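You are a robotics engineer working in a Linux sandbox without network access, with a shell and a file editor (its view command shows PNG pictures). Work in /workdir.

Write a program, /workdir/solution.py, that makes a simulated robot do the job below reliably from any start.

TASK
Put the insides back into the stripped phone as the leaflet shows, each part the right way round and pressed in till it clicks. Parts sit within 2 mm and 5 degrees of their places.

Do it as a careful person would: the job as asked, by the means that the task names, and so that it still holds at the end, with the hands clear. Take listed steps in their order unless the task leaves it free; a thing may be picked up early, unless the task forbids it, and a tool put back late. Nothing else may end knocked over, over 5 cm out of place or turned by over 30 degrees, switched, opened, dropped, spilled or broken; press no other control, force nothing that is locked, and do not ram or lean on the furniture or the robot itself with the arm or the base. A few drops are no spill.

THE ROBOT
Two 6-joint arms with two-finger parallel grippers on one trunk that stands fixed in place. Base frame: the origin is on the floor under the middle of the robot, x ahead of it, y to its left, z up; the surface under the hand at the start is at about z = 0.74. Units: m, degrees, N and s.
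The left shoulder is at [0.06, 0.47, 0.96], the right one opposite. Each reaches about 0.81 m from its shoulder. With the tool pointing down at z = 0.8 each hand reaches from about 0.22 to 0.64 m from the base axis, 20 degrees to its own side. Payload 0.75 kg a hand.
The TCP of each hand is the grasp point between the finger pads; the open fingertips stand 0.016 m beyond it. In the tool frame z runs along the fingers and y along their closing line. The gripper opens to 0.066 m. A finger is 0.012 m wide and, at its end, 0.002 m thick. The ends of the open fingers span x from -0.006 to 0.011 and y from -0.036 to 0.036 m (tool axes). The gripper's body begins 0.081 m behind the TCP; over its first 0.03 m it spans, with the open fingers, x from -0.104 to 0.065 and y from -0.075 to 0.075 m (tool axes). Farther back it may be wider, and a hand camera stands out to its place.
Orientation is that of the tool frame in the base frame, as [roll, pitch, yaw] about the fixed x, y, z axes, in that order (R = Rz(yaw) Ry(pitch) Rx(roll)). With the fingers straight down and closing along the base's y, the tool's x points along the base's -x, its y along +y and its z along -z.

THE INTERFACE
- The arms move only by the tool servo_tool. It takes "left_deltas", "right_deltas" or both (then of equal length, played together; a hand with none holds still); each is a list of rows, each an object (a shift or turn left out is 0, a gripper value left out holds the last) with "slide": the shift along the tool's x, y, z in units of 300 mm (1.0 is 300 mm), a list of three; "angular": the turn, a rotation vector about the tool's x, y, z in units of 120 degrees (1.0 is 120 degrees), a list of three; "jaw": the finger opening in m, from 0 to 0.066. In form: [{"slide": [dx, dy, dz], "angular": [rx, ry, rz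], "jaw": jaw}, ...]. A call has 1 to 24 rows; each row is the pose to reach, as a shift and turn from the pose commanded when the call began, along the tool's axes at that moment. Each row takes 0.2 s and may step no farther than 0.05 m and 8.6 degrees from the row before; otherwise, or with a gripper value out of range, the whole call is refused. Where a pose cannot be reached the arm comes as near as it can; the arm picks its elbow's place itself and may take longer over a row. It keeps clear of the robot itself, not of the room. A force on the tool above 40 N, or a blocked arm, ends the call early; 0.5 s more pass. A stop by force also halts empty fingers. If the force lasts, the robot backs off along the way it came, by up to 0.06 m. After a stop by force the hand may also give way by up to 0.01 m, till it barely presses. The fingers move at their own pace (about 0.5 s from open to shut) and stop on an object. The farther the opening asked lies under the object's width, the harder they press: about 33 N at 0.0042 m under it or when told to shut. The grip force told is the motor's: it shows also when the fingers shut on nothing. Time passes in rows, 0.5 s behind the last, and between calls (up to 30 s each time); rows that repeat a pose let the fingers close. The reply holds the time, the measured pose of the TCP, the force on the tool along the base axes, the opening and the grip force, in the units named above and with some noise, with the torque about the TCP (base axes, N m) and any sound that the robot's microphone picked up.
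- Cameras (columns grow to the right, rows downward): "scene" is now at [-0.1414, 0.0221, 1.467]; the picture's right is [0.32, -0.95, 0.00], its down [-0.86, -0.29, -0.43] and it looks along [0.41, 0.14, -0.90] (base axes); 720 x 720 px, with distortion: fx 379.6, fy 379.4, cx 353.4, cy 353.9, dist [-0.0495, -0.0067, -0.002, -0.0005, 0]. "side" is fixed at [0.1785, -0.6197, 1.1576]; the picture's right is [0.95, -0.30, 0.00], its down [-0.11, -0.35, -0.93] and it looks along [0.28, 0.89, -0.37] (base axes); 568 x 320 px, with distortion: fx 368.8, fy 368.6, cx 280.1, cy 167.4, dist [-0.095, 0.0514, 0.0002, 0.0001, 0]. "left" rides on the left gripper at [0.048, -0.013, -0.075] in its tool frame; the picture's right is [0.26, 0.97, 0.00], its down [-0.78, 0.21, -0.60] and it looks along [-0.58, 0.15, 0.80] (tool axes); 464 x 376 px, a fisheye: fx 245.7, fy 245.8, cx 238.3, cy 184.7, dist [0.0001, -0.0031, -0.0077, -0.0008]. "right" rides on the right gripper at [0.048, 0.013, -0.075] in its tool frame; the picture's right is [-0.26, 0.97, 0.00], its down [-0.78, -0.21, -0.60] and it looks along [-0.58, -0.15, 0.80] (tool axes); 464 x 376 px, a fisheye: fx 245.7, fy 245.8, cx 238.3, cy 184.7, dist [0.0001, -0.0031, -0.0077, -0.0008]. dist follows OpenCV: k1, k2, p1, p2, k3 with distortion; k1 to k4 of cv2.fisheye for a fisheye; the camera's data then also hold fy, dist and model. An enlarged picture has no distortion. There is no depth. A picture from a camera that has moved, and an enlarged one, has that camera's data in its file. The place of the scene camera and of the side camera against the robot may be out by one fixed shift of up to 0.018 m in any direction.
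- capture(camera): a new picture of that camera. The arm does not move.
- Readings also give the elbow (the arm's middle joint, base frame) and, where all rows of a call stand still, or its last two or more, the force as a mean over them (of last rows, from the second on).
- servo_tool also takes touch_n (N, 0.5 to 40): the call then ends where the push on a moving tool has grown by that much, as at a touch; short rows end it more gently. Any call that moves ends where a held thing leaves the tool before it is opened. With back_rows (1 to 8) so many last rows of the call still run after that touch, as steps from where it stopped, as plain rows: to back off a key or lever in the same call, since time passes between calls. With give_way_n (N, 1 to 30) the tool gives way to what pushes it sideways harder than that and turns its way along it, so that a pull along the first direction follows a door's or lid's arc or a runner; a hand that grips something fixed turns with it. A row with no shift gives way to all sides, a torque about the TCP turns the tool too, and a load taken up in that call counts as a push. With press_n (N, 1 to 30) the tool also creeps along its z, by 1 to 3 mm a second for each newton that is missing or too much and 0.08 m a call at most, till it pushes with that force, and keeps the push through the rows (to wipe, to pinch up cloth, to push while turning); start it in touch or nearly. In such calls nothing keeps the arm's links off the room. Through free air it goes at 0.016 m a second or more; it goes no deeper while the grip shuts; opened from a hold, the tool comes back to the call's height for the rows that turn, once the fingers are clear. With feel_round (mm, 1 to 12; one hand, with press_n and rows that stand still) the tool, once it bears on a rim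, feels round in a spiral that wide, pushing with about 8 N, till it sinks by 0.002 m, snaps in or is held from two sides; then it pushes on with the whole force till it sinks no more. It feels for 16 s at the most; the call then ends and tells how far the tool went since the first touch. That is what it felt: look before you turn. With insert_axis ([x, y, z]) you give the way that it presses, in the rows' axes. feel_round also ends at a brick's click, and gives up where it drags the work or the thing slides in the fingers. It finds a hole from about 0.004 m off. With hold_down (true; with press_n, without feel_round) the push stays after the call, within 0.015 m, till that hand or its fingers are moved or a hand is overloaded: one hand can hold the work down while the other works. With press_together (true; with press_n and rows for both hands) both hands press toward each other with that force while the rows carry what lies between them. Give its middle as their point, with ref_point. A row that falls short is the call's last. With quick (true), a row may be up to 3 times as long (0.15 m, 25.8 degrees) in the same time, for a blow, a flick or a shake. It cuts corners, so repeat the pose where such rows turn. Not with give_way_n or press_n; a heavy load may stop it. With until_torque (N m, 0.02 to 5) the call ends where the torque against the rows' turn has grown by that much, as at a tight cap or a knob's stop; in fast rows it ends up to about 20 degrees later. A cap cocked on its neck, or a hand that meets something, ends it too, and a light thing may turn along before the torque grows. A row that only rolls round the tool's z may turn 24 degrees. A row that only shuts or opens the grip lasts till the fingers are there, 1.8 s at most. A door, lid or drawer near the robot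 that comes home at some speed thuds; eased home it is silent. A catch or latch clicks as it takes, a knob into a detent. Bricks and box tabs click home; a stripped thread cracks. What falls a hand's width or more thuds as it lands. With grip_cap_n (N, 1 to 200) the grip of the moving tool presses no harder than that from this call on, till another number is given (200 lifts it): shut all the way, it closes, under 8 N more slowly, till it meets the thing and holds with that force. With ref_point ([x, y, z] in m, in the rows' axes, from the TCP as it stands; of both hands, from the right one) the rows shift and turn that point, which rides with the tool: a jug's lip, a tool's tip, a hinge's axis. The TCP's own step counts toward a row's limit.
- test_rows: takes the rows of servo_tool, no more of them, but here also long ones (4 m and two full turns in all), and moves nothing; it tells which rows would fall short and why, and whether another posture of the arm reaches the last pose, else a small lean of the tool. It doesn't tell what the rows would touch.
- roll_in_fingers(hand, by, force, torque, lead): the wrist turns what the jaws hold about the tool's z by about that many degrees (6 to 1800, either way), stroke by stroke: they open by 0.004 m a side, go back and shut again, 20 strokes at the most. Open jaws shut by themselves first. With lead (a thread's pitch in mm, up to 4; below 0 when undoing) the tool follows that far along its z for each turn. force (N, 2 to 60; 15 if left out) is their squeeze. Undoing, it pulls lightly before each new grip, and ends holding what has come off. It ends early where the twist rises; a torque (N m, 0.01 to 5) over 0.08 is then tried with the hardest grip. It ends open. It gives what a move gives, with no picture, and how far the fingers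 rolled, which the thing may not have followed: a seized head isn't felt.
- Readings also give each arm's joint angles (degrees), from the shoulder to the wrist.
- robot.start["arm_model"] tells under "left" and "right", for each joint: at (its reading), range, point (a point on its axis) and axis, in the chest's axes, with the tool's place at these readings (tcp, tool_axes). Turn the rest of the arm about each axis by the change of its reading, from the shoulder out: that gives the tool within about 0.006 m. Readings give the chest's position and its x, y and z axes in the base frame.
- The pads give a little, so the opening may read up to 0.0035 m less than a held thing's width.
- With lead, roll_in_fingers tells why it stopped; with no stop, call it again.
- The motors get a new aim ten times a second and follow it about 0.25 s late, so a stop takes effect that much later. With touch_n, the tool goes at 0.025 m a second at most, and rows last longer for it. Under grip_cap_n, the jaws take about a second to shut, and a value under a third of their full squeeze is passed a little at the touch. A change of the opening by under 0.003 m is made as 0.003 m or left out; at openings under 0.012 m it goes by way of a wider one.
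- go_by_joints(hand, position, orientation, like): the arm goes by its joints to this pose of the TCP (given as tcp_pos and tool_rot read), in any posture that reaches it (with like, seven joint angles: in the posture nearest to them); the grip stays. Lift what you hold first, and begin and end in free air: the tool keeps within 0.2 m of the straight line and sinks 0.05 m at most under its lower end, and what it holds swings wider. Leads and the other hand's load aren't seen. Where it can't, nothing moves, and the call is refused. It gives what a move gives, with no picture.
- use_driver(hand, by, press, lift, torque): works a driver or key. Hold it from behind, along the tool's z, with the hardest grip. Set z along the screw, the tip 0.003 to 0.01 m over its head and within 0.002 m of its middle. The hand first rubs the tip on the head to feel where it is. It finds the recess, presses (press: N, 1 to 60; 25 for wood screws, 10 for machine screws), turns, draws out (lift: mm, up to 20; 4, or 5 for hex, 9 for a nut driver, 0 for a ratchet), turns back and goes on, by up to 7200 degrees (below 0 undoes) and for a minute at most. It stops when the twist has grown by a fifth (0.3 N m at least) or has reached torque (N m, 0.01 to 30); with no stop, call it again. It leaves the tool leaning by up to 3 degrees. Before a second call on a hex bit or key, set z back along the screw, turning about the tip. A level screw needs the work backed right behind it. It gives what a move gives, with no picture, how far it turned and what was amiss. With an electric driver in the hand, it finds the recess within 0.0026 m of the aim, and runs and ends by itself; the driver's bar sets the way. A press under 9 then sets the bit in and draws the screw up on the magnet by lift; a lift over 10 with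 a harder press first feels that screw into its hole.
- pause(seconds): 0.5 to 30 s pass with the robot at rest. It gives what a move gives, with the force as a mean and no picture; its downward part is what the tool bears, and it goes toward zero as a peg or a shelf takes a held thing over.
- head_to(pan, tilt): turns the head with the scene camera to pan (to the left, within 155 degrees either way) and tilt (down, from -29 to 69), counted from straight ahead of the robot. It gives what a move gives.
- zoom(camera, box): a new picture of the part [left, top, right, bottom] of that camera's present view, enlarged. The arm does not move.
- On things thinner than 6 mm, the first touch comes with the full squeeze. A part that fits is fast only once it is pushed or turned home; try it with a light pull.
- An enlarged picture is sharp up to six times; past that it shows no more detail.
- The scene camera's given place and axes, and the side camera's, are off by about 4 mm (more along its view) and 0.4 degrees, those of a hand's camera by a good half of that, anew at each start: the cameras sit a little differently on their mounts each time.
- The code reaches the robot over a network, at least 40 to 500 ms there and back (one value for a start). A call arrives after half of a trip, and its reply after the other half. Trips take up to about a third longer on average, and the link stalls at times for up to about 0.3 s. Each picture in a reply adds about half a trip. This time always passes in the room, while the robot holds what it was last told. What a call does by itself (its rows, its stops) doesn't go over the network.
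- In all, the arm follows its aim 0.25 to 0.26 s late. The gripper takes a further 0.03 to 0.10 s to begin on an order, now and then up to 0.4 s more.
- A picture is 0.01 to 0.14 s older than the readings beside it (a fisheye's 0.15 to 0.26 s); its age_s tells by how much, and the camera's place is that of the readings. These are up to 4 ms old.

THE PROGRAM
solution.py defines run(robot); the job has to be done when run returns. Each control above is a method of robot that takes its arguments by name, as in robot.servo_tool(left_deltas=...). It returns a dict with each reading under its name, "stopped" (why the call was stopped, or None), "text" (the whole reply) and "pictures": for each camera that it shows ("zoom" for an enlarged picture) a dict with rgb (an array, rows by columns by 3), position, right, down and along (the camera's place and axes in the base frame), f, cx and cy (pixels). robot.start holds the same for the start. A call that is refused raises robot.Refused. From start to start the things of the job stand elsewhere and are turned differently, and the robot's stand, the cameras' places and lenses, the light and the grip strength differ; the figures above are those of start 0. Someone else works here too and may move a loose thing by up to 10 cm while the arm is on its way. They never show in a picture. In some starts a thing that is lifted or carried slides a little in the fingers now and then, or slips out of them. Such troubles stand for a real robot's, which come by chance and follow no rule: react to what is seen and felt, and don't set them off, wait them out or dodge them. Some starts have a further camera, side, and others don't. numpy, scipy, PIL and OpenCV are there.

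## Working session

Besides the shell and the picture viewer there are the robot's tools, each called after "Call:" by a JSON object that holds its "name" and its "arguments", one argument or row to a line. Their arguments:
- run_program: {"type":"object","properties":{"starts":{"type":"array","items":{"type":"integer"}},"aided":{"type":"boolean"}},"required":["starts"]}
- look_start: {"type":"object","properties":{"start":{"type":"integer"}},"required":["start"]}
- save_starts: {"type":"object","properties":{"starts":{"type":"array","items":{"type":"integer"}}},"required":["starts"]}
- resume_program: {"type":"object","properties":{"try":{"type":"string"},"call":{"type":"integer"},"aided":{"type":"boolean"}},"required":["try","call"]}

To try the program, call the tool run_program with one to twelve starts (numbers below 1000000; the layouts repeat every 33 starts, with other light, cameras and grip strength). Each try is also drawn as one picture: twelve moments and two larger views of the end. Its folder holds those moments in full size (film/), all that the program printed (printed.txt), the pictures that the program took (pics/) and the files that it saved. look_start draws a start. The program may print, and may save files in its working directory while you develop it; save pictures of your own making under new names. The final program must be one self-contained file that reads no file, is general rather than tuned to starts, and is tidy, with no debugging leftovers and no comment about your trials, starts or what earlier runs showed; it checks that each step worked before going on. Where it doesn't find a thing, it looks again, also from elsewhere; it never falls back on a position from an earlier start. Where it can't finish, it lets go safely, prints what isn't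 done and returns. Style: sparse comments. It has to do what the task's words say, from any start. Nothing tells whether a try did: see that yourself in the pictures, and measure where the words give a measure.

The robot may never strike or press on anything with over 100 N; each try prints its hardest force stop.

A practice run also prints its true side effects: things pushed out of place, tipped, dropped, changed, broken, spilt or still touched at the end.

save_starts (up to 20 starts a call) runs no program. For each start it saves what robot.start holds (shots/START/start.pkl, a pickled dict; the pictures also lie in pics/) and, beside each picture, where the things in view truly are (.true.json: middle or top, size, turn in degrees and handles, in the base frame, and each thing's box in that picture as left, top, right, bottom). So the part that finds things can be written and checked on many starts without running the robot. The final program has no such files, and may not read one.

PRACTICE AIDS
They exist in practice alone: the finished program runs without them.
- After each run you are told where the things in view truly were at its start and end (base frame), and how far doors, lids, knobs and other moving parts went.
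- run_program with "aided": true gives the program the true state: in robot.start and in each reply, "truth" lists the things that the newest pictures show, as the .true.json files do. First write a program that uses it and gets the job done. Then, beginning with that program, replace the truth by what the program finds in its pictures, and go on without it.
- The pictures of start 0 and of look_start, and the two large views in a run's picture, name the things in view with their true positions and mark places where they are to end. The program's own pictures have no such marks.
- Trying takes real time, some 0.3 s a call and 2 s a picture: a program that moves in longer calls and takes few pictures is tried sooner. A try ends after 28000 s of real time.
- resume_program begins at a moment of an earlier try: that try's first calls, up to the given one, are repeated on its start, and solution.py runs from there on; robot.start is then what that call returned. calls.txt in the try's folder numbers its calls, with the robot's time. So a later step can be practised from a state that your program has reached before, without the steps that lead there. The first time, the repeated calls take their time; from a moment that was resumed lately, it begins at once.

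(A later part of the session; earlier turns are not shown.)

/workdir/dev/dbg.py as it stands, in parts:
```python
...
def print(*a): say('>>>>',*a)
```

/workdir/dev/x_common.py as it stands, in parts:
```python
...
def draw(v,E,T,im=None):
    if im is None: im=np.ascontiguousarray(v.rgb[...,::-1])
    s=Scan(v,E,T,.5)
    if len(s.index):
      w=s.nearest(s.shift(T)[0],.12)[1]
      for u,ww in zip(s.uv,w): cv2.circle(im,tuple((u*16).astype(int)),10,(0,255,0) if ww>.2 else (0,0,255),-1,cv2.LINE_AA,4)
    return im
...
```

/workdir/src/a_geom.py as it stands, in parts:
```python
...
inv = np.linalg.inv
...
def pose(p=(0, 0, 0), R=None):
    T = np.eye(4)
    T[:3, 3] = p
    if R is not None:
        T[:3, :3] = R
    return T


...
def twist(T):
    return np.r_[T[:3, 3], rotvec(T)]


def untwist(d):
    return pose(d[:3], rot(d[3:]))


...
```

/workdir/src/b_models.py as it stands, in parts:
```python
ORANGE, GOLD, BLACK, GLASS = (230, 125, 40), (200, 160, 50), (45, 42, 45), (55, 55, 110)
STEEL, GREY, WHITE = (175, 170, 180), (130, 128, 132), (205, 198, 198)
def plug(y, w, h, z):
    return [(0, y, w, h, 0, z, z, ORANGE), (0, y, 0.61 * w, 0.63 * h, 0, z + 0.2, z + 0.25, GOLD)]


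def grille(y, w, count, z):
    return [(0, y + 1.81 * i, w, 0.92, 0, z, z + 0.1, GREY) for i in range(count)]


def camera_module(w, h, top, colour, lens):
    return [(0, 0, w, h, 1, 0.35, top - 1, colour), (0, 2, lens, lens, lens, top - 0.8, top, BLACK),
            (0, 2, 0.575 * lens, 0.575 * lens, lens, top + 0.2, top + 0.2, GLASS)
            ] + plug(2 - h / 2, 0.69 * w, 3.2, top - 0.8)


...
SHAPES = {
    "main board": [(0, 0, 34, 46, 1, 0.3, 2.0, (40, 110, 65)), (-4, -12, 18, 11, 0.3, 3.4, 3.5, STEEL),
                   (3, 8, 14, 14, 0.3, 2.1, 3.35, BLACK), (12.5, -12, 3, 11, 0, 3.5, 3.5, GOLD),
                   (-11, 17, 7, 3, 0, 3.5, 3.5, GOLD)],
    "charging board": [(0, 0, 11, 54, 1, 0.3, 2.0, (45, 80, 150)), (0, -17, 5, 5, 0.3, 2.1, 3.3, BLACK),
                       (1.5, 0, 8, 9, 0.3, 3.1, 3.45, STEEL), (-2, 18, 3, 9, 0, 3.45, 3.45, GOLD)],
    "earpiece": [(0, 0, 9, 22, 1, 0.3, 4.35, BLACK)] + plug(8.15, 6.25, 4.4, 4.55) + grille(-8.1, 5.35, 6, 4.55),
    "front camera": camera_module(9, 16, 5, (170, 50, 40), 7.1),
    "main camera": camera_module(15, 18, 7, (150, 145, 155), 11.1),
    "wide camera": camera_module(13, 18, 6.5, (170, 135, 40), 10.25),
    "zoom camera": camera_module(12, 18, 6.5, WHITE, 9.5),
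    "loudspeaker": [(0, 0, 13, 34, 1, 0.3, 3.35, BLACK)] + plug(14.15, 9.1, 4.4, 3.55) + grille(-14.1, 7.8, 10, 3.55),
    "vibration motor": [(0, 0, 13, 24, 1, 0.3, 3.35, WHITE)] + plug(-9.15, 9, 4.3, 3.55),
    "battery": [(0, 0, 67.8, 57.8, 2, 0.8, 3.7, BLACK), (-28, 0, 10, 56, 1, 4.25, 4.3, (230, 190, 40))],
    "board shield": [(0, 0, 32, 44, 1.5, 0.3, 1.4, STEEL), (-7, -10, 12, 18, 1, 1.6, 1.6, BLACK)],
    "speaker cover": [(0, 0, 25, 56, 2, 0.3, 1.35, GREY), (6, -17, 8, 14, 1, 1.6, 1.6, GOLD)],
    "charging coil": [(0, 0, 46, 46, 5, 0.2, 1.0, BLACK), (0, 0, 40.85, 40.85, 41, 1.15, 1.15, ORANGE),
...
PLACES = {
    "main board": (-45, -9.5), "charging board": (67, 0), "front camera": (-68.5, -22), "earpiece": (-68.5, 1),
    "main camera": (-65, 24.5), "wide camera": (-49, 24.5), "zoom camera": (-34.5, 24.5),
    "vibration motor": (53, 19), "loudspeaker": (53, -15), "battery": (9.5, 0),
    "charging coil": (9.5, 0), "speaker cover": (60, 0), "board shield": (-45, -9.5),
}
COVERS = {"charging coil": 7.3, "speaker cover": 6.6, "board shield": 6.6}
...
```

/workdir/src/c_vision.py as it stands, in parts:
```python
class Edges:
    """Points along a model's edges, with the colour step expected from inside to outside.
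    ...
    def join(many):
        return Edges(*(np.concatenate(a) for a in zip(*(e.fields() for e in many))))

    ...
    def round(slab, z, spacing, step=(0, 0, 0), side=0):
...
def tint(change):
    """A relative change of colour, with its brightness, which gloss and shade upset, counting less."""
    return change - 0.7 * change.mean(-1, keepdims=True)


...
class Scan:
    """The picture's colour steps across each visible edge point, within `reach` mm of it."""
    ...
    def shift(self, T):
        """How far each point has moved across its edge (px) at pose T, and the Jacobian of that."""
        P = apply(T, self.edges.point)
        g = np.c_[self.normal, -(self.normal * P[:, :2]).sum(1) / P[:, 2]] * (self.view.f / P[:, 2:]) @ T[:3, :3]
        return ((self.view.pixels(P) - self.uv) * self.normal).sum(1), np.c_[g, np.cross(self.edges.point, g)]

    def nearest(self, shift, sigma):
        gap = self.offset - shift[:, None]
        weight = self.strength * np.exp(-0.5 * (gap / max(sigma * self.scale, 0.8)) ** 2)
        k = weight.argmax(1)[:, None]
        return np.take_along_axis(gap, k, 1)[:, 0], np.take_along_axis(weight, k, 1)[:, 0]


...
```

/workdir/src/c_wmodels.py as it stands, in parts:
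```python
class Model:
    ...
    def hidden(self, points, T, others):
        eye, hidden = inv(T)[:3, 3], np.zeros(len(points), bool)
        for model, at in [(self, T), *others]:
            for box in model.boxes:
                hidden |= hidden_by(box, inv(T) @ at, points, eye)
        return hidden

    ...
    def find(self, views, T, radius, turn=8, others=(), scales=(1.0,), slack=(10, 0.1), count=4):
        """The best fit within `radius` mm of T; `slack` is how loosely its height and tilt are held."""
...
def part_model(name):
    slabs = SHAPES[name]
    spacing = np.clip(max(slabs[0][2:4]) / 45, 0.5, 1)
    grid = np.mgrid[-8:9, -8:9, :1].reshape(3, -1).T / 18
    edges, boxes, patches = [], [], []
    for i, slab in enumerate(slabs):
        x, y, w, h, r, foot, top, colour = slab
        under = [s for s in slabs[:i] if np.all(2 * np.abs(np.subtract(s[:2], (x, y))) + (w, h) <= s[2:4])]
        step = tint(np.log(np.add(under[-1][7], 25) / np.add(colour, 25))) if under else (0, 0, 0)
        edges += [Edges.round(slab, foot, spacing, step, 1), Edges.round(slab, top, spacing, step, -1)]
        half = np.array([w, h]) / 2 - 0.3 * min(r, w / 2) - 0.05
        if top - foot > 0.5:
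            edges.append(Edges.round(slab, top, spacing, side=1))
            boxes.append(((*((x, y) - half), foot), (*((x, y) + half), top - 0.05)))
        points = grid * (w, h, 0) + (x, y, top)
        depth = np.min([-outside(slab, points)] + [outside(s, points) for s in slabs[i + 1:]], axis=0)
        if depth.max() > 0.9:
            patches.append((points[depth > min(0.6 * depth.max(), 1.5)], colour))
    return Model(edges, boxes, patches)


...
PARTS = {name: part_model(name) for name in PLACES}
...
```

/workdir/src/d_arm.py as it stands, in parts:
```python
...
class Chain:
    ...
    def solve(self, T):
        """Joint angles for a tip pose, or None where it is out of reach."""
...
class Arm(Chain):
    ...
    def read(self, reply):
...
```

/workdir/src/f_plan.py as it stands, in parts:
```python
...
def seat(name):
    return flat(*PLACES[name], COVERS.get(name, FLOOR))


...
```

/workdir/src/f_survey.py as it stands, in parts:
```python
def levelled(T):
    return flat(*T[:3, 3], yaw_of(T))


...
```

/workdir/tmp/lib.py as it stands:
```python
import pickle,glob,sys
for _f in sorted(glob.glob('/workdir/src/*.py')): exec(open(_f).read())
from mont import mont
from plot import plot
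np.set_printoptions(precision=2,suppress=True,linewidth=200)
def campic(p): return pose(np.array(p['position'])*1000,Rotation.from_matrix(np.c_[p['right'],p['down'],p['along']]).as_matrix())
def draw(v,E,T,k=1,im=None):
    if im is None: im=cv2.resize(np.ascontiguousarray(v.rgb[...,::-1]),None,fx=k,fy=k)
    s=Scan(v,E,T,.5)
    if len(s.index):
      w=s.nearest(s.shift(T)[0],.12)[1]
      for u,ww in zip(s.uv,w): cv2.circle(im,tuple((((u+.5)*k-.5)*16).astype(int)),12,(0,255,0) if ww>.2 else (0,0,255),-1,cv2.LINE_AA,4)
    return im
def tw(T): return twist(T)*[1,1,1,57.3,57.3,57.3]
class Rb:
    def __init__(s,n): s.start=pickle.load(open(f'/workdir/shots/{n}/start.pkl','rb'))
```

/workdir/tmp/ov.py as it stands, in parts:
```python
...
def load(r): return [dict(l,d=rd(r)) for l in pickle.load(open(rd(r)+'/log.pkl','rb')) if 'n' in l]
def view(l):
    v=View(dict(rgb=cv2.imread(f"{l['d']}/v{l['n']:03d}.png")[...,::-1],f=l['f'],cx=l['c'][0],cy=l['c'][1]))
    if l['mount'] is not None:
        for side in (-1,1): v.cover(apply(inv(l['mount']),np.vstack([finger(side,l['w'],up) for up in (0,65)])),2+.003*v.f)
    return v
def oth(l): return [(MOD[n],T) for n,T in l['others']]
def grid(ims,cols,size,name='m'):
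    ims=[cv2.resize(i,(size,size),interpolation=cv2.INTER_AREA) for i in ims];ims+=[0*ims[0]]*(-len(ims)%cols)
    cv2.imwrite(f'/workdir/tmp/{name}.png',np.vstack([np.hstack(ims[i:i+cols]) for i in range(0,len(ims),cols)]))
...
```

View /workdir/tmp/m.png

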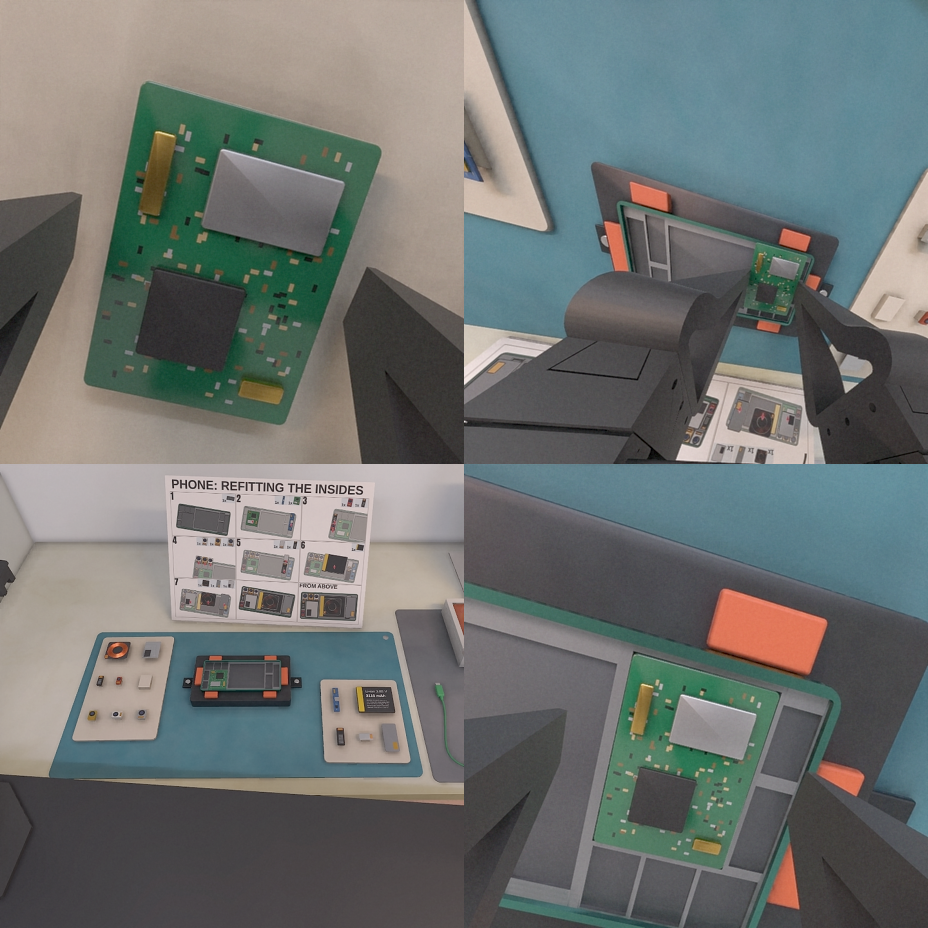

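```bash
cd /workdir/tmp && cat ba.py ba_p2.py sv.py lay.py; python3 -c "
from ov import *
ims=[cv2.imread(f'/workdir/runs/027_start3/v{n:03d}.png') for n in (6,7,14,15)]
ims=[(255*(i/255)**.7).astype(np.uint8) for i in ims]
grid(ims,4,300)"
```

```text
import pickle,sys
exec(open('/workdir/src/a_geom.py').read());exec(open('/workdir/src/c_vision.py').read())
from mont import mont
np.set_printoptions(precision=2,suppress=True,linewidth=200)
def campic(p): return pose(np.array(p['position'])*1000,Rotation.from_matrix(np.c_[p['right'],p['down'],p['along']]).as_matrix())
def draw(v,E,T,found=None,k=1):
    im=cv2.resize(np.ascontiguousarray(v.rgb[...,::-1]),None,fx=k,fy=k)
    s=Scan(v,E,T,.5)
    if len(s.index):
      w=s.nearest(s.shift(T)[0],.12)[1]
      for u,ww in zip(s.uv,w): cv2.circle(im,tuple((((u+.5)*k-.5)*16).astype(int)),12,(0,255,0) if ww>.2 else (0,0,255),-1,cv2.LINE_AA,4)
    return im
def ba(groups,build,par,sd,reaches=(1.2,.8,.5,.5,.5),prior=None):
    # groups: [views,T]; build(par,like)->(Edges,boxes)
    names=list(par);x=np.array([par[n] for n in names],float);x0=x.copy();n=len(x)
    sdv=np.array([sd.get(k,2.) for k in names])
    for reach in reaches:
        like=dict(zip(names,x));E,boxes=build(like,like)
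        dP=np.stack([(build(dict(zip(names,x+1e-4*np.eye(n)[k])),like)[0].point-E.point)/1e-4 for k in range(n)],2)
        S=[];xs=x.copy()
        for gi,(vs,T) in enumerate(groups):
            eye=inv(T)[:3,3];vis=np.ones(len(E),bool)
            for b in boxes: vis&=~hidden_by(b[:2],b[2] if len(b)>2 else np.eye(4),E.point,eye)
            for v in vs:
                s=Scan(v,E[vis],T,reach)
                if len(s.index): S.append((gi,s,np.flatnonzero(vis)[s.index]))
        for sigma in np.geomspace(reach/2,max(reach/6,.08),5):
            N=n+6*len(groups);A=np.eye(N)*1e-6;b=np.zeros(N)
            A[:n,:n]+=np.diag(sdv**-2.);b[:n]=(x0-x)/sdv**2;res=[]
            for gi,s,idx in S:
                s.edges.point=E.point[idx]+dP[idx]@(x-xs)
                sh,J=s.shift(groups[gi][1]);gap,w=s.nearest(sh,sigma);res+=list(gap[w>.2]/s.scale);w=w/(.5+.04*s.scale)**2
                JJ=np.c_[np.einsum('ni,nik->nk',J[:,:3],dP[idx]),J];ii=np.r_[:n,n+6*gi:n+6*gi+6]
                A[np.ix_(ii,ii)]+=JJ.T@(JJ*w[:,None]);b[ii]+=JJ.T@(gap*w)
            d=np.linalg.solve(A,b);x+=d[:n]
            for gi,g in enumerate(groups): g[1]=g[1]@untwist(d[n+6*gi:n+6*gi+6])
    print('rms mm',np.std(res),len(res))
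    return dict(zip(names,x)),dict(zip(names,np.sqrt(np.diag(inv(A))[:n])))
def rnd(slab,like,z,sp,step=(0,0,0),side=0):
    e=Edges.round(like,z,sp,step,side)
    e.point[:,:2]=(e.point[:,:2]-like[:2])*np.array(slab[2:4])/like[2:4]+slab[:2]
    return e
from ov import *
import ba as BA
from lay import truth
BA.Scan=Scan
L8=pickle.load(open('/workdir/runs/008_start0/log.pkl','rb'))
RUNS=[d.split('/')[-1] for d in sorted(glob.glob('/workdir/runs/0*')) if d.split('/')[-1]>='025' and glob.glob(d+'/log.pkl')]
LL=[l for r in RUNS for l in load(r)]
def data(n):
    G=[];tn='phone battery' if n=='battery' else n;t=truth(0)[tn]
    for l in L8:
        if l['tag'].startswith(tn+'|'):
            v=View(l['pic']);f=PARTS[n].find([v],inv(campic(l['pic']))@flat(*np.array(t['centre'][:2])*1000,753,t['yaw']),20,scales=(.88,.94,1,1.06,1.12),slack=(10,3))
            if f.quality>.6: G.append([[v],f.T])
    G+=[[[view(l)],l['T']] for l in LL if l['name']==n and l['eye']!='head' and l['score']>.45 and l['U'][2,3]<-3]
    return G
def run(n):
    G=data(n);S=SHAPES[n];K='xywhrft'
    par={f'{i}{K[k]}':s[k] for i,s in enumerate(S) for k in (0,1,2,3,5,6)};sd={k:.3 for k in par}
    for k in 'xywh': sd['0'+k]=1e-3
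    par['brow']=0
    def build(p,l):
        E,B=[],[]
        for i,s in enumerate(S):
            g=lambda p:[p[f'{i}{k}'] for k in ('xyww' if s[4]>=s[2]/2 else 'xywh')]+[s[4]*(2 if s[4]>=s[2]/2 else 1)]
            under=[u for u in S[:i] if np.all(2*np.abs(np.subtract(u[:2],s[:2]))+s[2:4]<=u[2:4])]
            st=tint(np.log(np.add(under[-1][7],25)/np.add(s[7],25))) if under else (0,0,0);sp=np.clip(max(S[0][2:4])/45,.5,1)
            E+=[BA.rnd(g(p),g(l),p[f'{i}f'],sp,st,1),BA.rnd(g(p),g(l),p[f'{i}t'],sp,st,-1)]
            if s[6]-s[5]>.5: E.append(BA.rnd(g(p),g(l),p[f'{i}t']+p['brow']*(i==0),sp,(0,0,0),1))
        return Edges.join(E),[((a[0]+.2,a[1]+.2,a[2]),(b[0]-.2,b[1]-.2,b[2]-.3)) for a,b in PARTS[n].boxes]
    T0=[g[1] for g in G]
    p,s=BA.ba(G,build,par,sd,(.8,.5,.5,.5))
    print(n,len(G),'brow %.2f'%p['brow'],'dz %.2f'%np.mean([(inv(a)@g[1])[2,3] for a,g in zip(T0,G)]))
    for i in range(min(len(S),5)): print('   ',np.array([p[f'{i}{k}']-par[f'{i}{k}'] for k in 'xywhft']))
    E=build(p,p)[0];return [draw(g[0][0],E,g[1]) for g in (G[0],G[-1])]
ims=[]
for n in sys.argv[1:]: ims+=run(n)
grid(ims,4,360)
from lib import *
from reach import layout,PL
K=dict(zip(('main board','charging board','earpiece','front camera','main camera','wide camera','zoom camera','loudspeaker','vibration motor','battery','board shield','speaker cover','charging coil'),PL.values()))
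def trueparts(s):
    P,A,B=layout(s%33)
    return {n:inv(P)@(B if v[4] else A)@flat(v[5],v[6],0,v[7]) for n,v in K.items()}
if __name__=='__main__':
 for d in sys.argv[1:]:
  s=int(d.split('start')[1].strip('/'));L=pickle.load(open(d+'/log.pkl','rb'));T=trueparts(s)
  print(s,[(l['name'],round(l['score'],2),round(l['U'][2,3],1)) for l in L if l['name'] in('phone','long','short') and l['eye']=='head'])
  o=''
  for n in T:
    r=[(round(l['score'],2),tw(inv(T[n])@l['U'])) for l in L if l['name']==n and l['eye']=='head'][:2];r.sort(key=lambda a:-a[0])
    o+=f" {n[:6]} {r[0][0]}/{r[1][0]}"+('' if norm(r[0][1][:2])<8 and abs(r[0][1][5])<5 else f' WRONG {r[0][1]}')
  print(o)
import json,glob,pickle,numpy as np
def truth(s):
    t={}
    for f in glob.glob(f'/workdir/shots/{s}/pics/*.true.json'):
        for th in json.load(open(f))['things']:
            if th['name'] not in t or 'size' in th: t[th['name']]=th
    return t
if __name__=='__main__':
  rel={}
  for s in range(33):
    t=truth(s)
    d=pickle.load(open(f'shots/{s}/start.pkl','rb'))
    o=f'{s:2d} '
    for n in ['stripped phone frame','long parts rest','short parts rest']:
        th=t.get(n)
        o+=f" {th['centre']} {th.get('yaw')}" if th else ' none'
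    print(o,len(t),d['left_tcp_pos'],d['right_tcp_pos'],d['head pan, tilt'],'side' in d['pictures'],[n for n in t if 'size' not in t[n]])
    for n,th in t.items():
        if 'size' not in th: print('    ',th)
        if 'rest' in n or 'frame' in n or 'yaw' not in th or sum('rest' in k for k in t)<2: continue
        r=min([t[k] for k in t if 'rest' in k],key=lambda r:np.hypot(*(np.array(r['centre'])-th['centre'])[:2]))
        a=np.radians(r['yaw']);R=np.array([[np.cos(a),-np.sin(a)],[np.sin(a),np.cos(a)]])
        rel.setdefault(n,[]).append([*(R.T@(np.array(th['centre'])-r['centre'])[:2]*1000),th['yaw']-r['yaw'],(th['foot_top_z'][1]-th['foot_top_z'][0])*1000,(th['foot_top_z'][0]-r['foot_top_z'][0])*1000])
  for n,v in rel.items(): print(n,len(v),np.mean(v,0).round(2),np.std(v,0).round(2))
```

View /workdir/tmp/m.png

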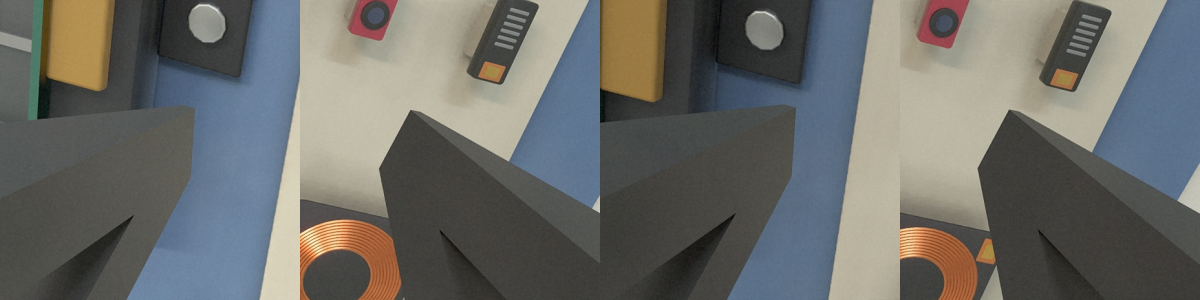

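```bash
cd /workdir/tmp && cat > ba3.py <<'EOF'
from ov import *
RUNS=[d.split('/')[-1] for d in sorted(glob.glob('/workdir/runs/0*')) if '026'<=d.split('/')[-1]<'028' and glob.glob(d+'/log.pkl')]
LL=[l for r in RUNS for l in load(r)]
def rnd(slab,like,z,sp,step=(0,0,0),side=0):
    e=Edges.round(like,z,sp,step,side)
    e.point[:,:2]=(e.point[:,:2]-like[:2])*np.array(slab[2:4])/like[2:4]+slab[:2]
    return e
def data(n):
    G=[];mark=None
    for l in LL:
        if l['eye']=='head': continue
        if l['name'] in('long','short','frame','phone'): mark=l;continue
        if l['name']!=n or l['score']<.45: continue
        same=np.allclose(mark['tip'],l['tip']);U=l['U'];z=None;st=.35;kind='free'
        if same and mark['name'] in('long','short'): z=mark['W'][2,3]+8.3;sz=.5;st=.15;kind='rest'
        if same and mark['name']=='frame' and l['radius']==1.5: z=seat(n)[2,3];sz=.3 if n not in COVERS else 5;st=.15;kind='seat'
        if kind=='free' and U[2,3]>-3: continue
        ray=(U-l['cam'])[:3,3]
        if z is None: z,sz=U[2,3],5
        P=levelled(pose(ray*(z-U[2,3])/ray[2])@U)
        G.append(dict(v=view(l),T=l['T'],P=inv(l['cam'])@P,s=np.r_[10,10,sz,np.radians([st,st,10])],oth=oth(l),kind=kind,d0=U[2,3]-z))
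    return G
def run(n):
    G=data(n);S=SHAPES[n];K='xywhrft'
    par={f'{i}{K[k]}':s[k] for i,s in enumerate(S) for k in (0,1,2,3,5,6)};sd={k:.1 if k[-1] in 'xy' else .3 for k in par}
    for k in 'xy': sd['0'+k]=1e-3
    par['brow']=0
    def build(p,l):
        E=[]
        for i,s in enumerate(S):
            g=lambda p:[p[f'{i}{k}'] for k in ('xyww' if s[4]>=s[2]/2 else 'xywh')]+[s[4]*(2 if s[4]>=s[2]/2 else 1)]
            under=[u for u in S[:i] if np.all(2*np.abs(np.subtract(u[:2],s[:2]))+s[2:4]<=u[2:4])]
            st=tint(np.log(np.add(under[-1][7],25)/np.add(s[7],25))) if under else (0,0,0);sp=np.clip(max(S[0][2:4])/45,.5,1)
            E+=[rnd(g(p),g(l),p[f'{i}f'],sp,st,1),rnd(g(p),g(l),p[f'{i}t'],sp,st,-1)]
            if s[6]-s[5]>.5: E.append(rnd(g(p),g(l),p[f'{i}t']+p['brow']*(i==0),sp,(0,0,0),1))
        return Edges.join(E)
    names=list(par);x=np.array([par[k] for k in names],float);x0=x.copy();m=len(x);sdv=np.array([sd.get(k,.3) for k in names])
    for reach in (.6,.5,.5):
        like=dict(zip(names,x));E=build(like,like);xs=x.copy()
        dP=np.stack([(build(dict(zip(names,x+1e-4*np.eye(m)[k])),like).point-E.point)/1e-4 for k in range(m)],2)
        SS=[]
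        for gi,g in enumerate(G):
            vis=~PARTS[n].hidden(PARTS[n].edges.point,g['T'],g['oth'])
            s=Scan(g['v'],E[vis],g['T'],reach);SS.append((gi,s,np.flatnonzero(vis)[s.index]))
        for sigma in np.geomspace(reach/2,.09,4):
            N=m+6*len(G);A=np.eye(N)*1e-6;b=np.zeros(N);A[:m,:m]+=np.diag(sdv**-2.);b[:m]=(x0-x)/sdv**2;res=[]
            for gi,s,idx in SS:
                g=G[gi];s.edges.point=E.point[idx]+dP[idx]@(x-xs)
                sh,J=s.shift(g['T']);gap,w=s.nearest(sh,sigma);res+=list(gap[w>.2]/s.scale);w=w/(.7+.08*s.scale)**2/4
                JJ=np.c_[np.einsum('ni,nik->nk',J[:,:3],dP[idx]),J];ii=np.r_[:m,m+6*gi:m+6*gi+6]
                A[np.ix_(ii,ii)]+=JJ.T@(JJ*w[:,None]);b[ii]+=JJ.T@(gap*w);k=ii[m:]
                A[k,k]+=g['s']**-2;b[k]+=twist(inv(g['T'])@g['P'])/g['s']**2
            d=np.linalg.solve(A,b);x+=d[:m]
            for gi,g in enumerate(G): g['T']=g['T']@untwist(d[m+6*gi:m+6*gi+6])
    p=dict(zip(names,x));o=''
    for kind in('rest','seat'):
        a=np.array([g['d0'] for g in G if g['kind']==kind]);c=np.array([(inv(g['P'])@g['T'])[2,3] for g in G if g['kind']==kind])
        o+=f' {kind}{len(a)} {a.mean():.2f}+-{a.std():.2f} -> {c.mean():.2f}+-{c.std():.2f}'
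    print(n,len(G),'rms %.3f brow %.2f'%(np.std(res),p['brow']),o)
    for i in range(min(len(S),5)): print('   ',np.array([p[f'{i}{k}']-par[f'{i}{k}'] for k in 'xywhft']))
    E=build(p,p);g=[g for g in G if g['kind']=='seat'][0]
    return [draw(g['v'],E,g['T']) for g in (G[1],g)]
if __name__=='__main__':
    ims=[]
    for n in sys.argv[1:] or PLACES: ims+=run(n)
    grid(ims[:12],4,360)
EOF
time python3 ba3.py
```

```text
main board 33 rms 0.059 brow -0.52  rest7 -0.15+-0.04 -> -0.37+-0.03 seat12 0.06+-0.51 -> 0.10+-0.19
    [-0.    0.    0.2   0.18  0.58 -0.29]
    [ 0.01 -0.16  0.01 -0.03 -0.2  -0.13]
    [ 0.06 -0.08  0.11  0.03  0.15  0.03]
    [ 0.08 -0.16 -0.03  0.06  0.05 -0.24]
    [ 0.05 -0.15 -0.01 -0.02  0.13  0.18]Traceback (most recent call last):
  File "/workdir/tmp/ba3.py", line 65, in <module>
    for n in sys.argv[1:] or PLACES: ims+=run(n)
                                          ~~~^^^
  File "/workdir/tmp/ba3.py", line 44, in run
    s=Scan(g['v'],E[vis],g['T'],reach);SS.append((gi,s,np.flatnonzero(vis)[s.index]))
                  ~^^^^^
  File "<string>", line 18, in __getitem__
  File "<string>", line 18, in <genexpr>
IndexError: boolean index did not match indexed array along axis 0; size of axis is 520 but size of corresponding boolean axis is 514

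real	0m1.859s
user	0m1.808s
sys	0m0.151s
```

```bash
cd /workdir/tmp && sed -i 's/like=dict(zip(names,x));E=build(like,like);xs=x.copy()/like=par;E=build(dict(zip(names,x)),like);xs=x.copy()/' ba3.py && python3 -c "
from ov import *
L=load('027_start0')
ims=[]
for n in ('main camera','front camera','vibration motor','earpiece','charging board','speaker cover'):
    l=[l for l in L if l['name']==n and l['radius']==2][0]
    ims.append(cv2.imread(f\"{l['d']}/v{l['n']:03d}.png\"))
ims=[(255*(i/255)**.7).astype(np.uint8) for i in ims]
grid(ims,3,464)"
```

```text
(no output)
```

View /workdir/tmp/m.png

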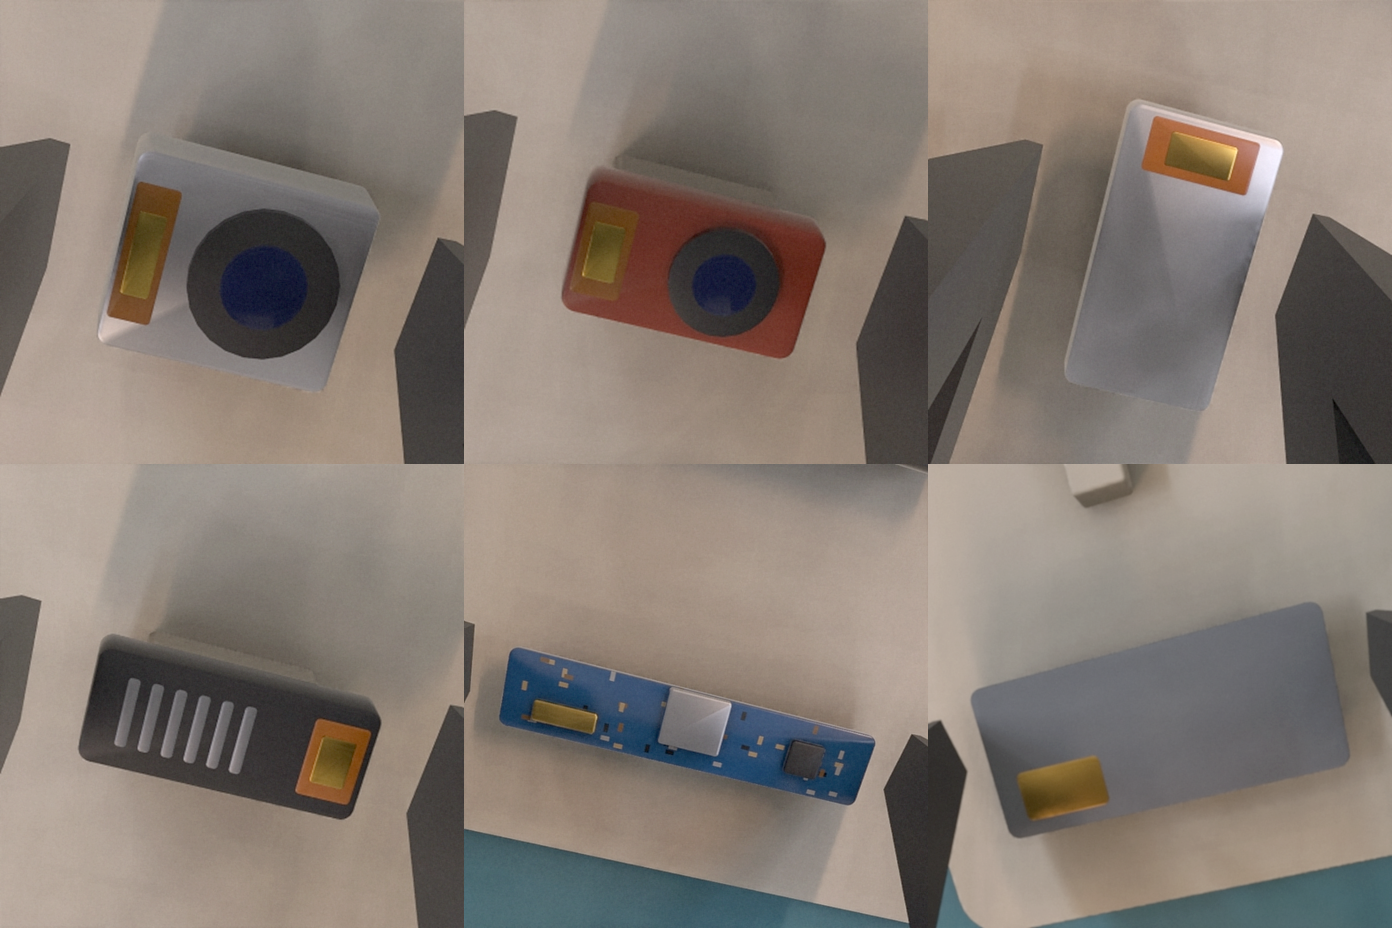

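```bash
cd /workdir/tmp && sed -i "s/for k in 'xy': sd\['0'+k\]=1e-3/for k in 'xywh': sd['0'+k]=1e-3/" ba3.py && time python3 ba3.py | sed 's/  */ /g;s/\[ /[/g;s/ \]/]/g'
```

```text
main board 33 rms 0.057 brow -0.47 rest7 -0.15+-0.04 -> -0.07+-0.03 seat12 0.06+-0.51 -> 0.09+-0.27
 [-0. 0. 0. -0. 0.8 -0.02]
 [-0.03 -0.09 -0.01 -0.04 -0.09 -0.11]
 [0.02 -0.05 0.08 0.01 0.19 0.09]
 [0.01 -0.1 -0.03 0.03 0.03 -0.21]
 [0.03 -0.09 -0.02 -0.02 0.08 0.13]
charging board 33 rms 0.076 brow -0.24 rest6 -0.71+-0.28 -> -0.12+-0.14 seat9 -0.08+-0.66 -> 0.06+-0.12
 [-0. 0. -0. 0. 0.8 -0.17]
 [0.01 -0.03 0.06 0.08 0.16 -0.18]
 [0.04 -0.01 -0.03 -0.04 0.15 -0.19]
 [0. 0.01 0.02 -0.01 -0.11 -0.19]
front camera 30 rms 0.050 brow 0.34 rest6 0.54+-0.13 -> 0.12+-0.04 seat12 0.38+-0.54 -> -0.03+-0.04
 [0. -0. -0. 0. 0.17 -0.08]
 [-0.01 0.01 0.23 0. 0.24 -0.25]
 [-0.02 0.02 0.05 0. 0.02 0.03]
 [-0.01 0.02 -0.02 0.08 0.02 -0.02]
 [0. 0.01 0.04 0.12 -0.15 -0.15]
earpiece 30 rms 0.034 brow -0.00 rest6 0.05+-0.18 -> 0.15+-0.06 seat12 -0.14+-0.20 -> 0.07+-0.05
 [-0. -0. 0. 0. 0.13 0.13]
 [0.02 0.05 -0.07 -0.01 0.09 0.13]
 [0.03 0.03 -0.03 0. 0.03 0.04]
 [0.03 0.1 0.01 -0.04 0.07 0.01]
 [0.03 0.09 0.01 -0.04 0.06 0.02]
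main camera 30 rms 0.037 brow 0.35 rest6 0.53+-0.12 -> 0.09+-0.06 seat12 -0.22+-0.18 -> -0.16+-0.11
 [0. 0. -0. -0. -0.4 -0.22]
 [-0.01 -0.01 0.23 0. 0.1 -0.45]
 [-0.01 -0.01 0.04 0. -0.14 -0.15]
 [-0.01 -0.04 0.01 0.08 -0.19 -0.1]
 [-0.01 -0.07 0.03 0.12 0.04 -0.22]
wide camera 27 rms 0.043 brow 0.45 rest5 0.14+-0.34 -> -0.11+-0.16 seat12 -0.08+-0.22 -> -0.10+-0.10
 [0. 0. -0. -0. -0.37 -0.21]
 [-0.01 -0. 0.25 0. 0.09 -0.35]
 [-0.02 -0. 0.07 0. -0.09 -0.1]
 [-0.02 -0.18 0. 0.39 -0.1 -0.07]
 [-0.03 -0.05 0.04 0.11 -0.08 -0.15]
zoom camera 24 rms 0.041 brow 0.42 rest4 0.47+-0.11 -> 0.15+-0.06 seat12 -0.16+-0.24 -> -0.05+-0.06
 [0. -0. -0. -0. -0.15 -0.08]
 [0. 0.01 0.18 0. 0.23 -0.25]
 [0. 0.01 0.07 0. 0.01 -0.]
 [-0.01 0.01 -0.03 0.05 0.04 0.04]
 [-0.01 -0. 0.03 0.07 -0.13 -0.06]
vibration motor 34 rms 0.050 brow 0.20 rest4 0.41+-0.30 -> 0.20+-0.11 seat9 -0.52+-0.15 -> -0.14+-0.05
 [0. 0. -0. -0. -0.06 -0.19]
 [-0.03 -0.05 -0.07 0.04 -0.15 -0.08]
 [-0.04 -0.08 0.08 0.07 -0.18 -0.3]
loudspeaker 18 rms 0.049 brow 0.22 rest3 0.17+-0.18 -> 0.29+-0.10 seat9 -0.28+-0.34 -> 0.02+-0.08
 [-0. 0. -0. 0. 0.58 -0.02]
 [0.01 -0.02 -0.1 0.01 0.04 0.02]
 [-0. -0.04 -0.03 0.03 -0.03 -0.06]
 [0.01 0.02 -0.02 -0.09 0.09 -0.1]
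 [0.01 0.01 -0.03 -0.09 0.09 -0.1]
battery 33 rms 0.074 brow 0.91 rest3 -0.06+-0.15 -> -0.26+-0.14 seat18 0.34+-0.32 -> 0.10+-0.22
 [-0. -0. 0. 0. 0.3 0.17]
 [0.03 0.06 0.06 -0.09 0.61 0.43]
charging coil 27 rms 0.068 brow 0.11 rest3 0.08+-0.07 -> -0.03+-0.05 seat18 -0.26+-0.14 -> -0.28+-0.16
 [-0. 0. 0. -0. -0.37 0.1]
 [0.07 -0.01 0.16 0. 0.06 -0.34]
 [0.04 -0.02 -0.18 0. 0.09 0.12]
 [0.03 -0.02 -0.06 -0.07 0.17 0.12]
speaker cover 24 rms 0.052 brow 0.09 rest3 -0.25+-0.32 -> 0.04+-0.14 seat9 -0.13+-0.19 -> 0.05+-0.19
 [-0. 0. -0. 0. 0.89 -0.2]
 [0.03 -0.02 0.07 0.07 -0.29 -0.34]
board shield 21 rms 0.037 brow -0.10 rest3 0.25+-0.04 -> 0.26+-0.02 seat12 -0.28+-0.17 -> -0.20+-0.16
 [0. 0. 0. 0. 0.59 -0.11]
 [-0.03 -0.03 0.03 0.05 -0.11 -0.1]
real	0m10.158s
user	0m10.702s
sys	0m0.238s
```

```bash
cd /workdir && python3 - <<'EOF'
import re
def sub(f,a,b):
    s=open(f).read();assert s.count(a)==1,(f,a,s.count(a));open(f,'w').write(s.replace(a,b))
f='src/b_models.py'
sub(f,'(0, y, 0.61 * w, 0.63 * h, 0, z + 0.2, z + 0.25, GOLD)','(0, y, 0.61 * w, 0.65 * h, 0, z + 0.15, z + 0.2, GOLD)')
sub(f,'''    return [(0, 0, w, h, 1, 0.35, top - 1, colour), (0, 2, lens, lens, lens, top - 0.8, top, BLACK),
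            (0, 2, 0.575 * lens, 0.575 * lens, lens, top + 0.2, top + 0.2, GLASS)
            ] + plug(2 - h / 2, 0.69 * w, 3.2, top - 0.8)''','''    return [(0, 0, w, h, 1, 0.25, top - 1.15, colour), (0, 2, lens, lens, lens, top - 0.65, top - 0.3, BLACK),
            (0, 2, 0.567 * lens, 0.567 * lens, lens, top + 0.15, top + 0.15, GLASS)
            ] + plug(2 - h / 2, 0.69 * w, 3.27, top - 0.85)''')
sub(f,'(170, 50, 40), 7.1)','(170, 50, 40), 7.3)');sub(f,'155), 11.1)','155), 11.33)');sub(f,'10.25)','10.5)');sub(f,'WHITE, 9.5)','WHITE, 9.7)')
sub(f,'[(0, 0, 34, 46, 1, 0.3, 2.0,','[(0, 0, 34, 46, 1, 1.1, 1.95,')
sub(f,'''[(0, 0, 11, 54, 1, 0.3, 2.0, (45, 80, 150)), (0, -17, 5, 5, 0.3, 2.1, 3.3, BLACK),
                       (1.5, 0, 8, 9, 0.3, 3.1, 3.45, STEEL), (-2, 18, 3, 9, 0, 3.45, 3.45, GOLD)]''','''[(0, 0, 11, 54, 1, 1.1, 1.85, (45, 80, 150)), (0, -17, 5, 5, 0.3, 2.25, 3.15, BLACK),
                       (1.5, 0, 8, 9, 0.3, 3.25, 3.3, STEEL), (-2, 18, 3, 9, 0, 3.3, 3.3, GOLD)]''')
sub(f,'[(0, 0, 9, 22, 1, 0.3, 4.35, BLACK)] + plug(8.15, 6.25, 4.4, 4.55) + grille(-8.1, 5.35, 6, 4.55)','[(0, 0, 9, 22, 1, 0.4, 4.45, BLACK)] + plug(8.2, 6.2, 4.4, 4.65) + grille(-8, 5.35, 6, 4.6)')
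sub(f,'[(0, 0, 13, 34, 1, 0.3, 3.35, BLACK)] + plug(14.15, 9.1, 4.4, 3.55)','[(0, 0, 13, 34, 1, 0.6, 3.35, BLACK)] + plug(14.15, 9, 4.4, 3.6)')
sub(f,'[(0, 0, 13, 24, 1, 0.3, 3.35, WHITE)] + plug(-9.15, 9, 4.3, 3.55)','[(0, 0, 13, 24, 1, 0.25, 3.2, WHITE)] + plug(-9.2, 8.95, 4.35, 3.45)')
sub(f,'w, 0.92, 0, z, z + 0.1, GREY','w, 0.86, 0, z, z, GREY')
sub(f,'[(0, 0, 25, 56, 2, 0.3, 1.35, GREY), (6, -17, 8, 14, 1, 1.6, 1.6, GOLD)]','[(0, 0, 25, 56, 2, 0.9, 1.25, GREY), (6, -17, 8, 14, 1, 1.4, 1.4, GOLD)]')
sub(f,'[(0, 0, 32, 44, 1.5, 0.3, 1.4, STEEL), (-7, -10, 12, 18, 1, 1.6, 1.6, BLACK)]','[(0, 0, 32, 44, 1.5, 0.9, 1.3, STEEL), (-7, -10, 12, 18, 1, 1.5, 1.5, BLACK)]')
sub('src/c_wmodels.py','edges.append(Edges.round(slab, top, spacing, side=1))','edges.append(Edges.round(slab, top + (0.3 if top - foot > 2 else -0.2), spacing, side=1))')
open('tmp/ed.py','w').write('''def sub(f,a,b):
    f='/workdir/'+(f if '/' in f else 'src/'+f)
    s=open(f).read();assert s.count(a)==1,(f,a,s.count(a));open(f,'w').write(s.replace(a,b))
''')
EOF
cat > tmp/ck.py <<'EOF'
from ba3 import *
for n in PLACES:
    G=data(n);o=n
    for kind in('rest','seat'):
        r=[]
        for g in G:
            if g['kind']==kind:
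                f=PARTS[n].find([g['v']],g['P'],2,others=g['oth'],slack=(10,.3));r.append(((inv(g['P'])@f.T)[2,3],f.score))
        r=np.array(r);o+=f' | {kind} {r[:,0].mean():.2f}+-{r[:,0].std():.2f} s{r[:,1].min():.2f}'
    print(o)
EOF
cd tmp && python3 ck.py
```

```text
main board | rest -0.08+-0.03 s0.75 | seat 0.50+-0.81 s0.68
charging board | rest -0.26+-0.30 s0.70 | seat 0.77+-1.05 s0.64
front camera | rest 0.40+-0.12 s0.66 | seat -0.29+-0.09 s0.66
earpiece | rest 0.25+-0.16 s0.66 | seat 0.26+-0.31 s0.71
main camera | rest 0.22+-0.11 s0.71 | seat -0.32+-0.26 s0.73
wide camera | rest -0.19+-0.32 s0.66 | seat -0.23+-0.28 s0.70
zoom camera | rest 0.30+-0.14 s0.69 | seat -0.17+-0.13 s0.73
vibration motor | rest 0.58+-0.20 s0.68 | seat -0.33+-0.16 s0.79
loudspeaker | rest 0.29+-0.15 s0.74 | seat -0.04+-0.34 s0.67
battery | rest -0.06+-0.15 s0.75 | seat 0.35+-0.29 s0.68
charging coil | rest 0.06+-0.04 s0.69 | seat -0.28+-0.11 s0.54
speaker cover | rest -0.02+-0.25 s0.82 | seat -0.09+-0.17 s0.80
board shield | rest 0.39+-0.03 s0.83 | seat -0.16+-0.14 s0.76
```

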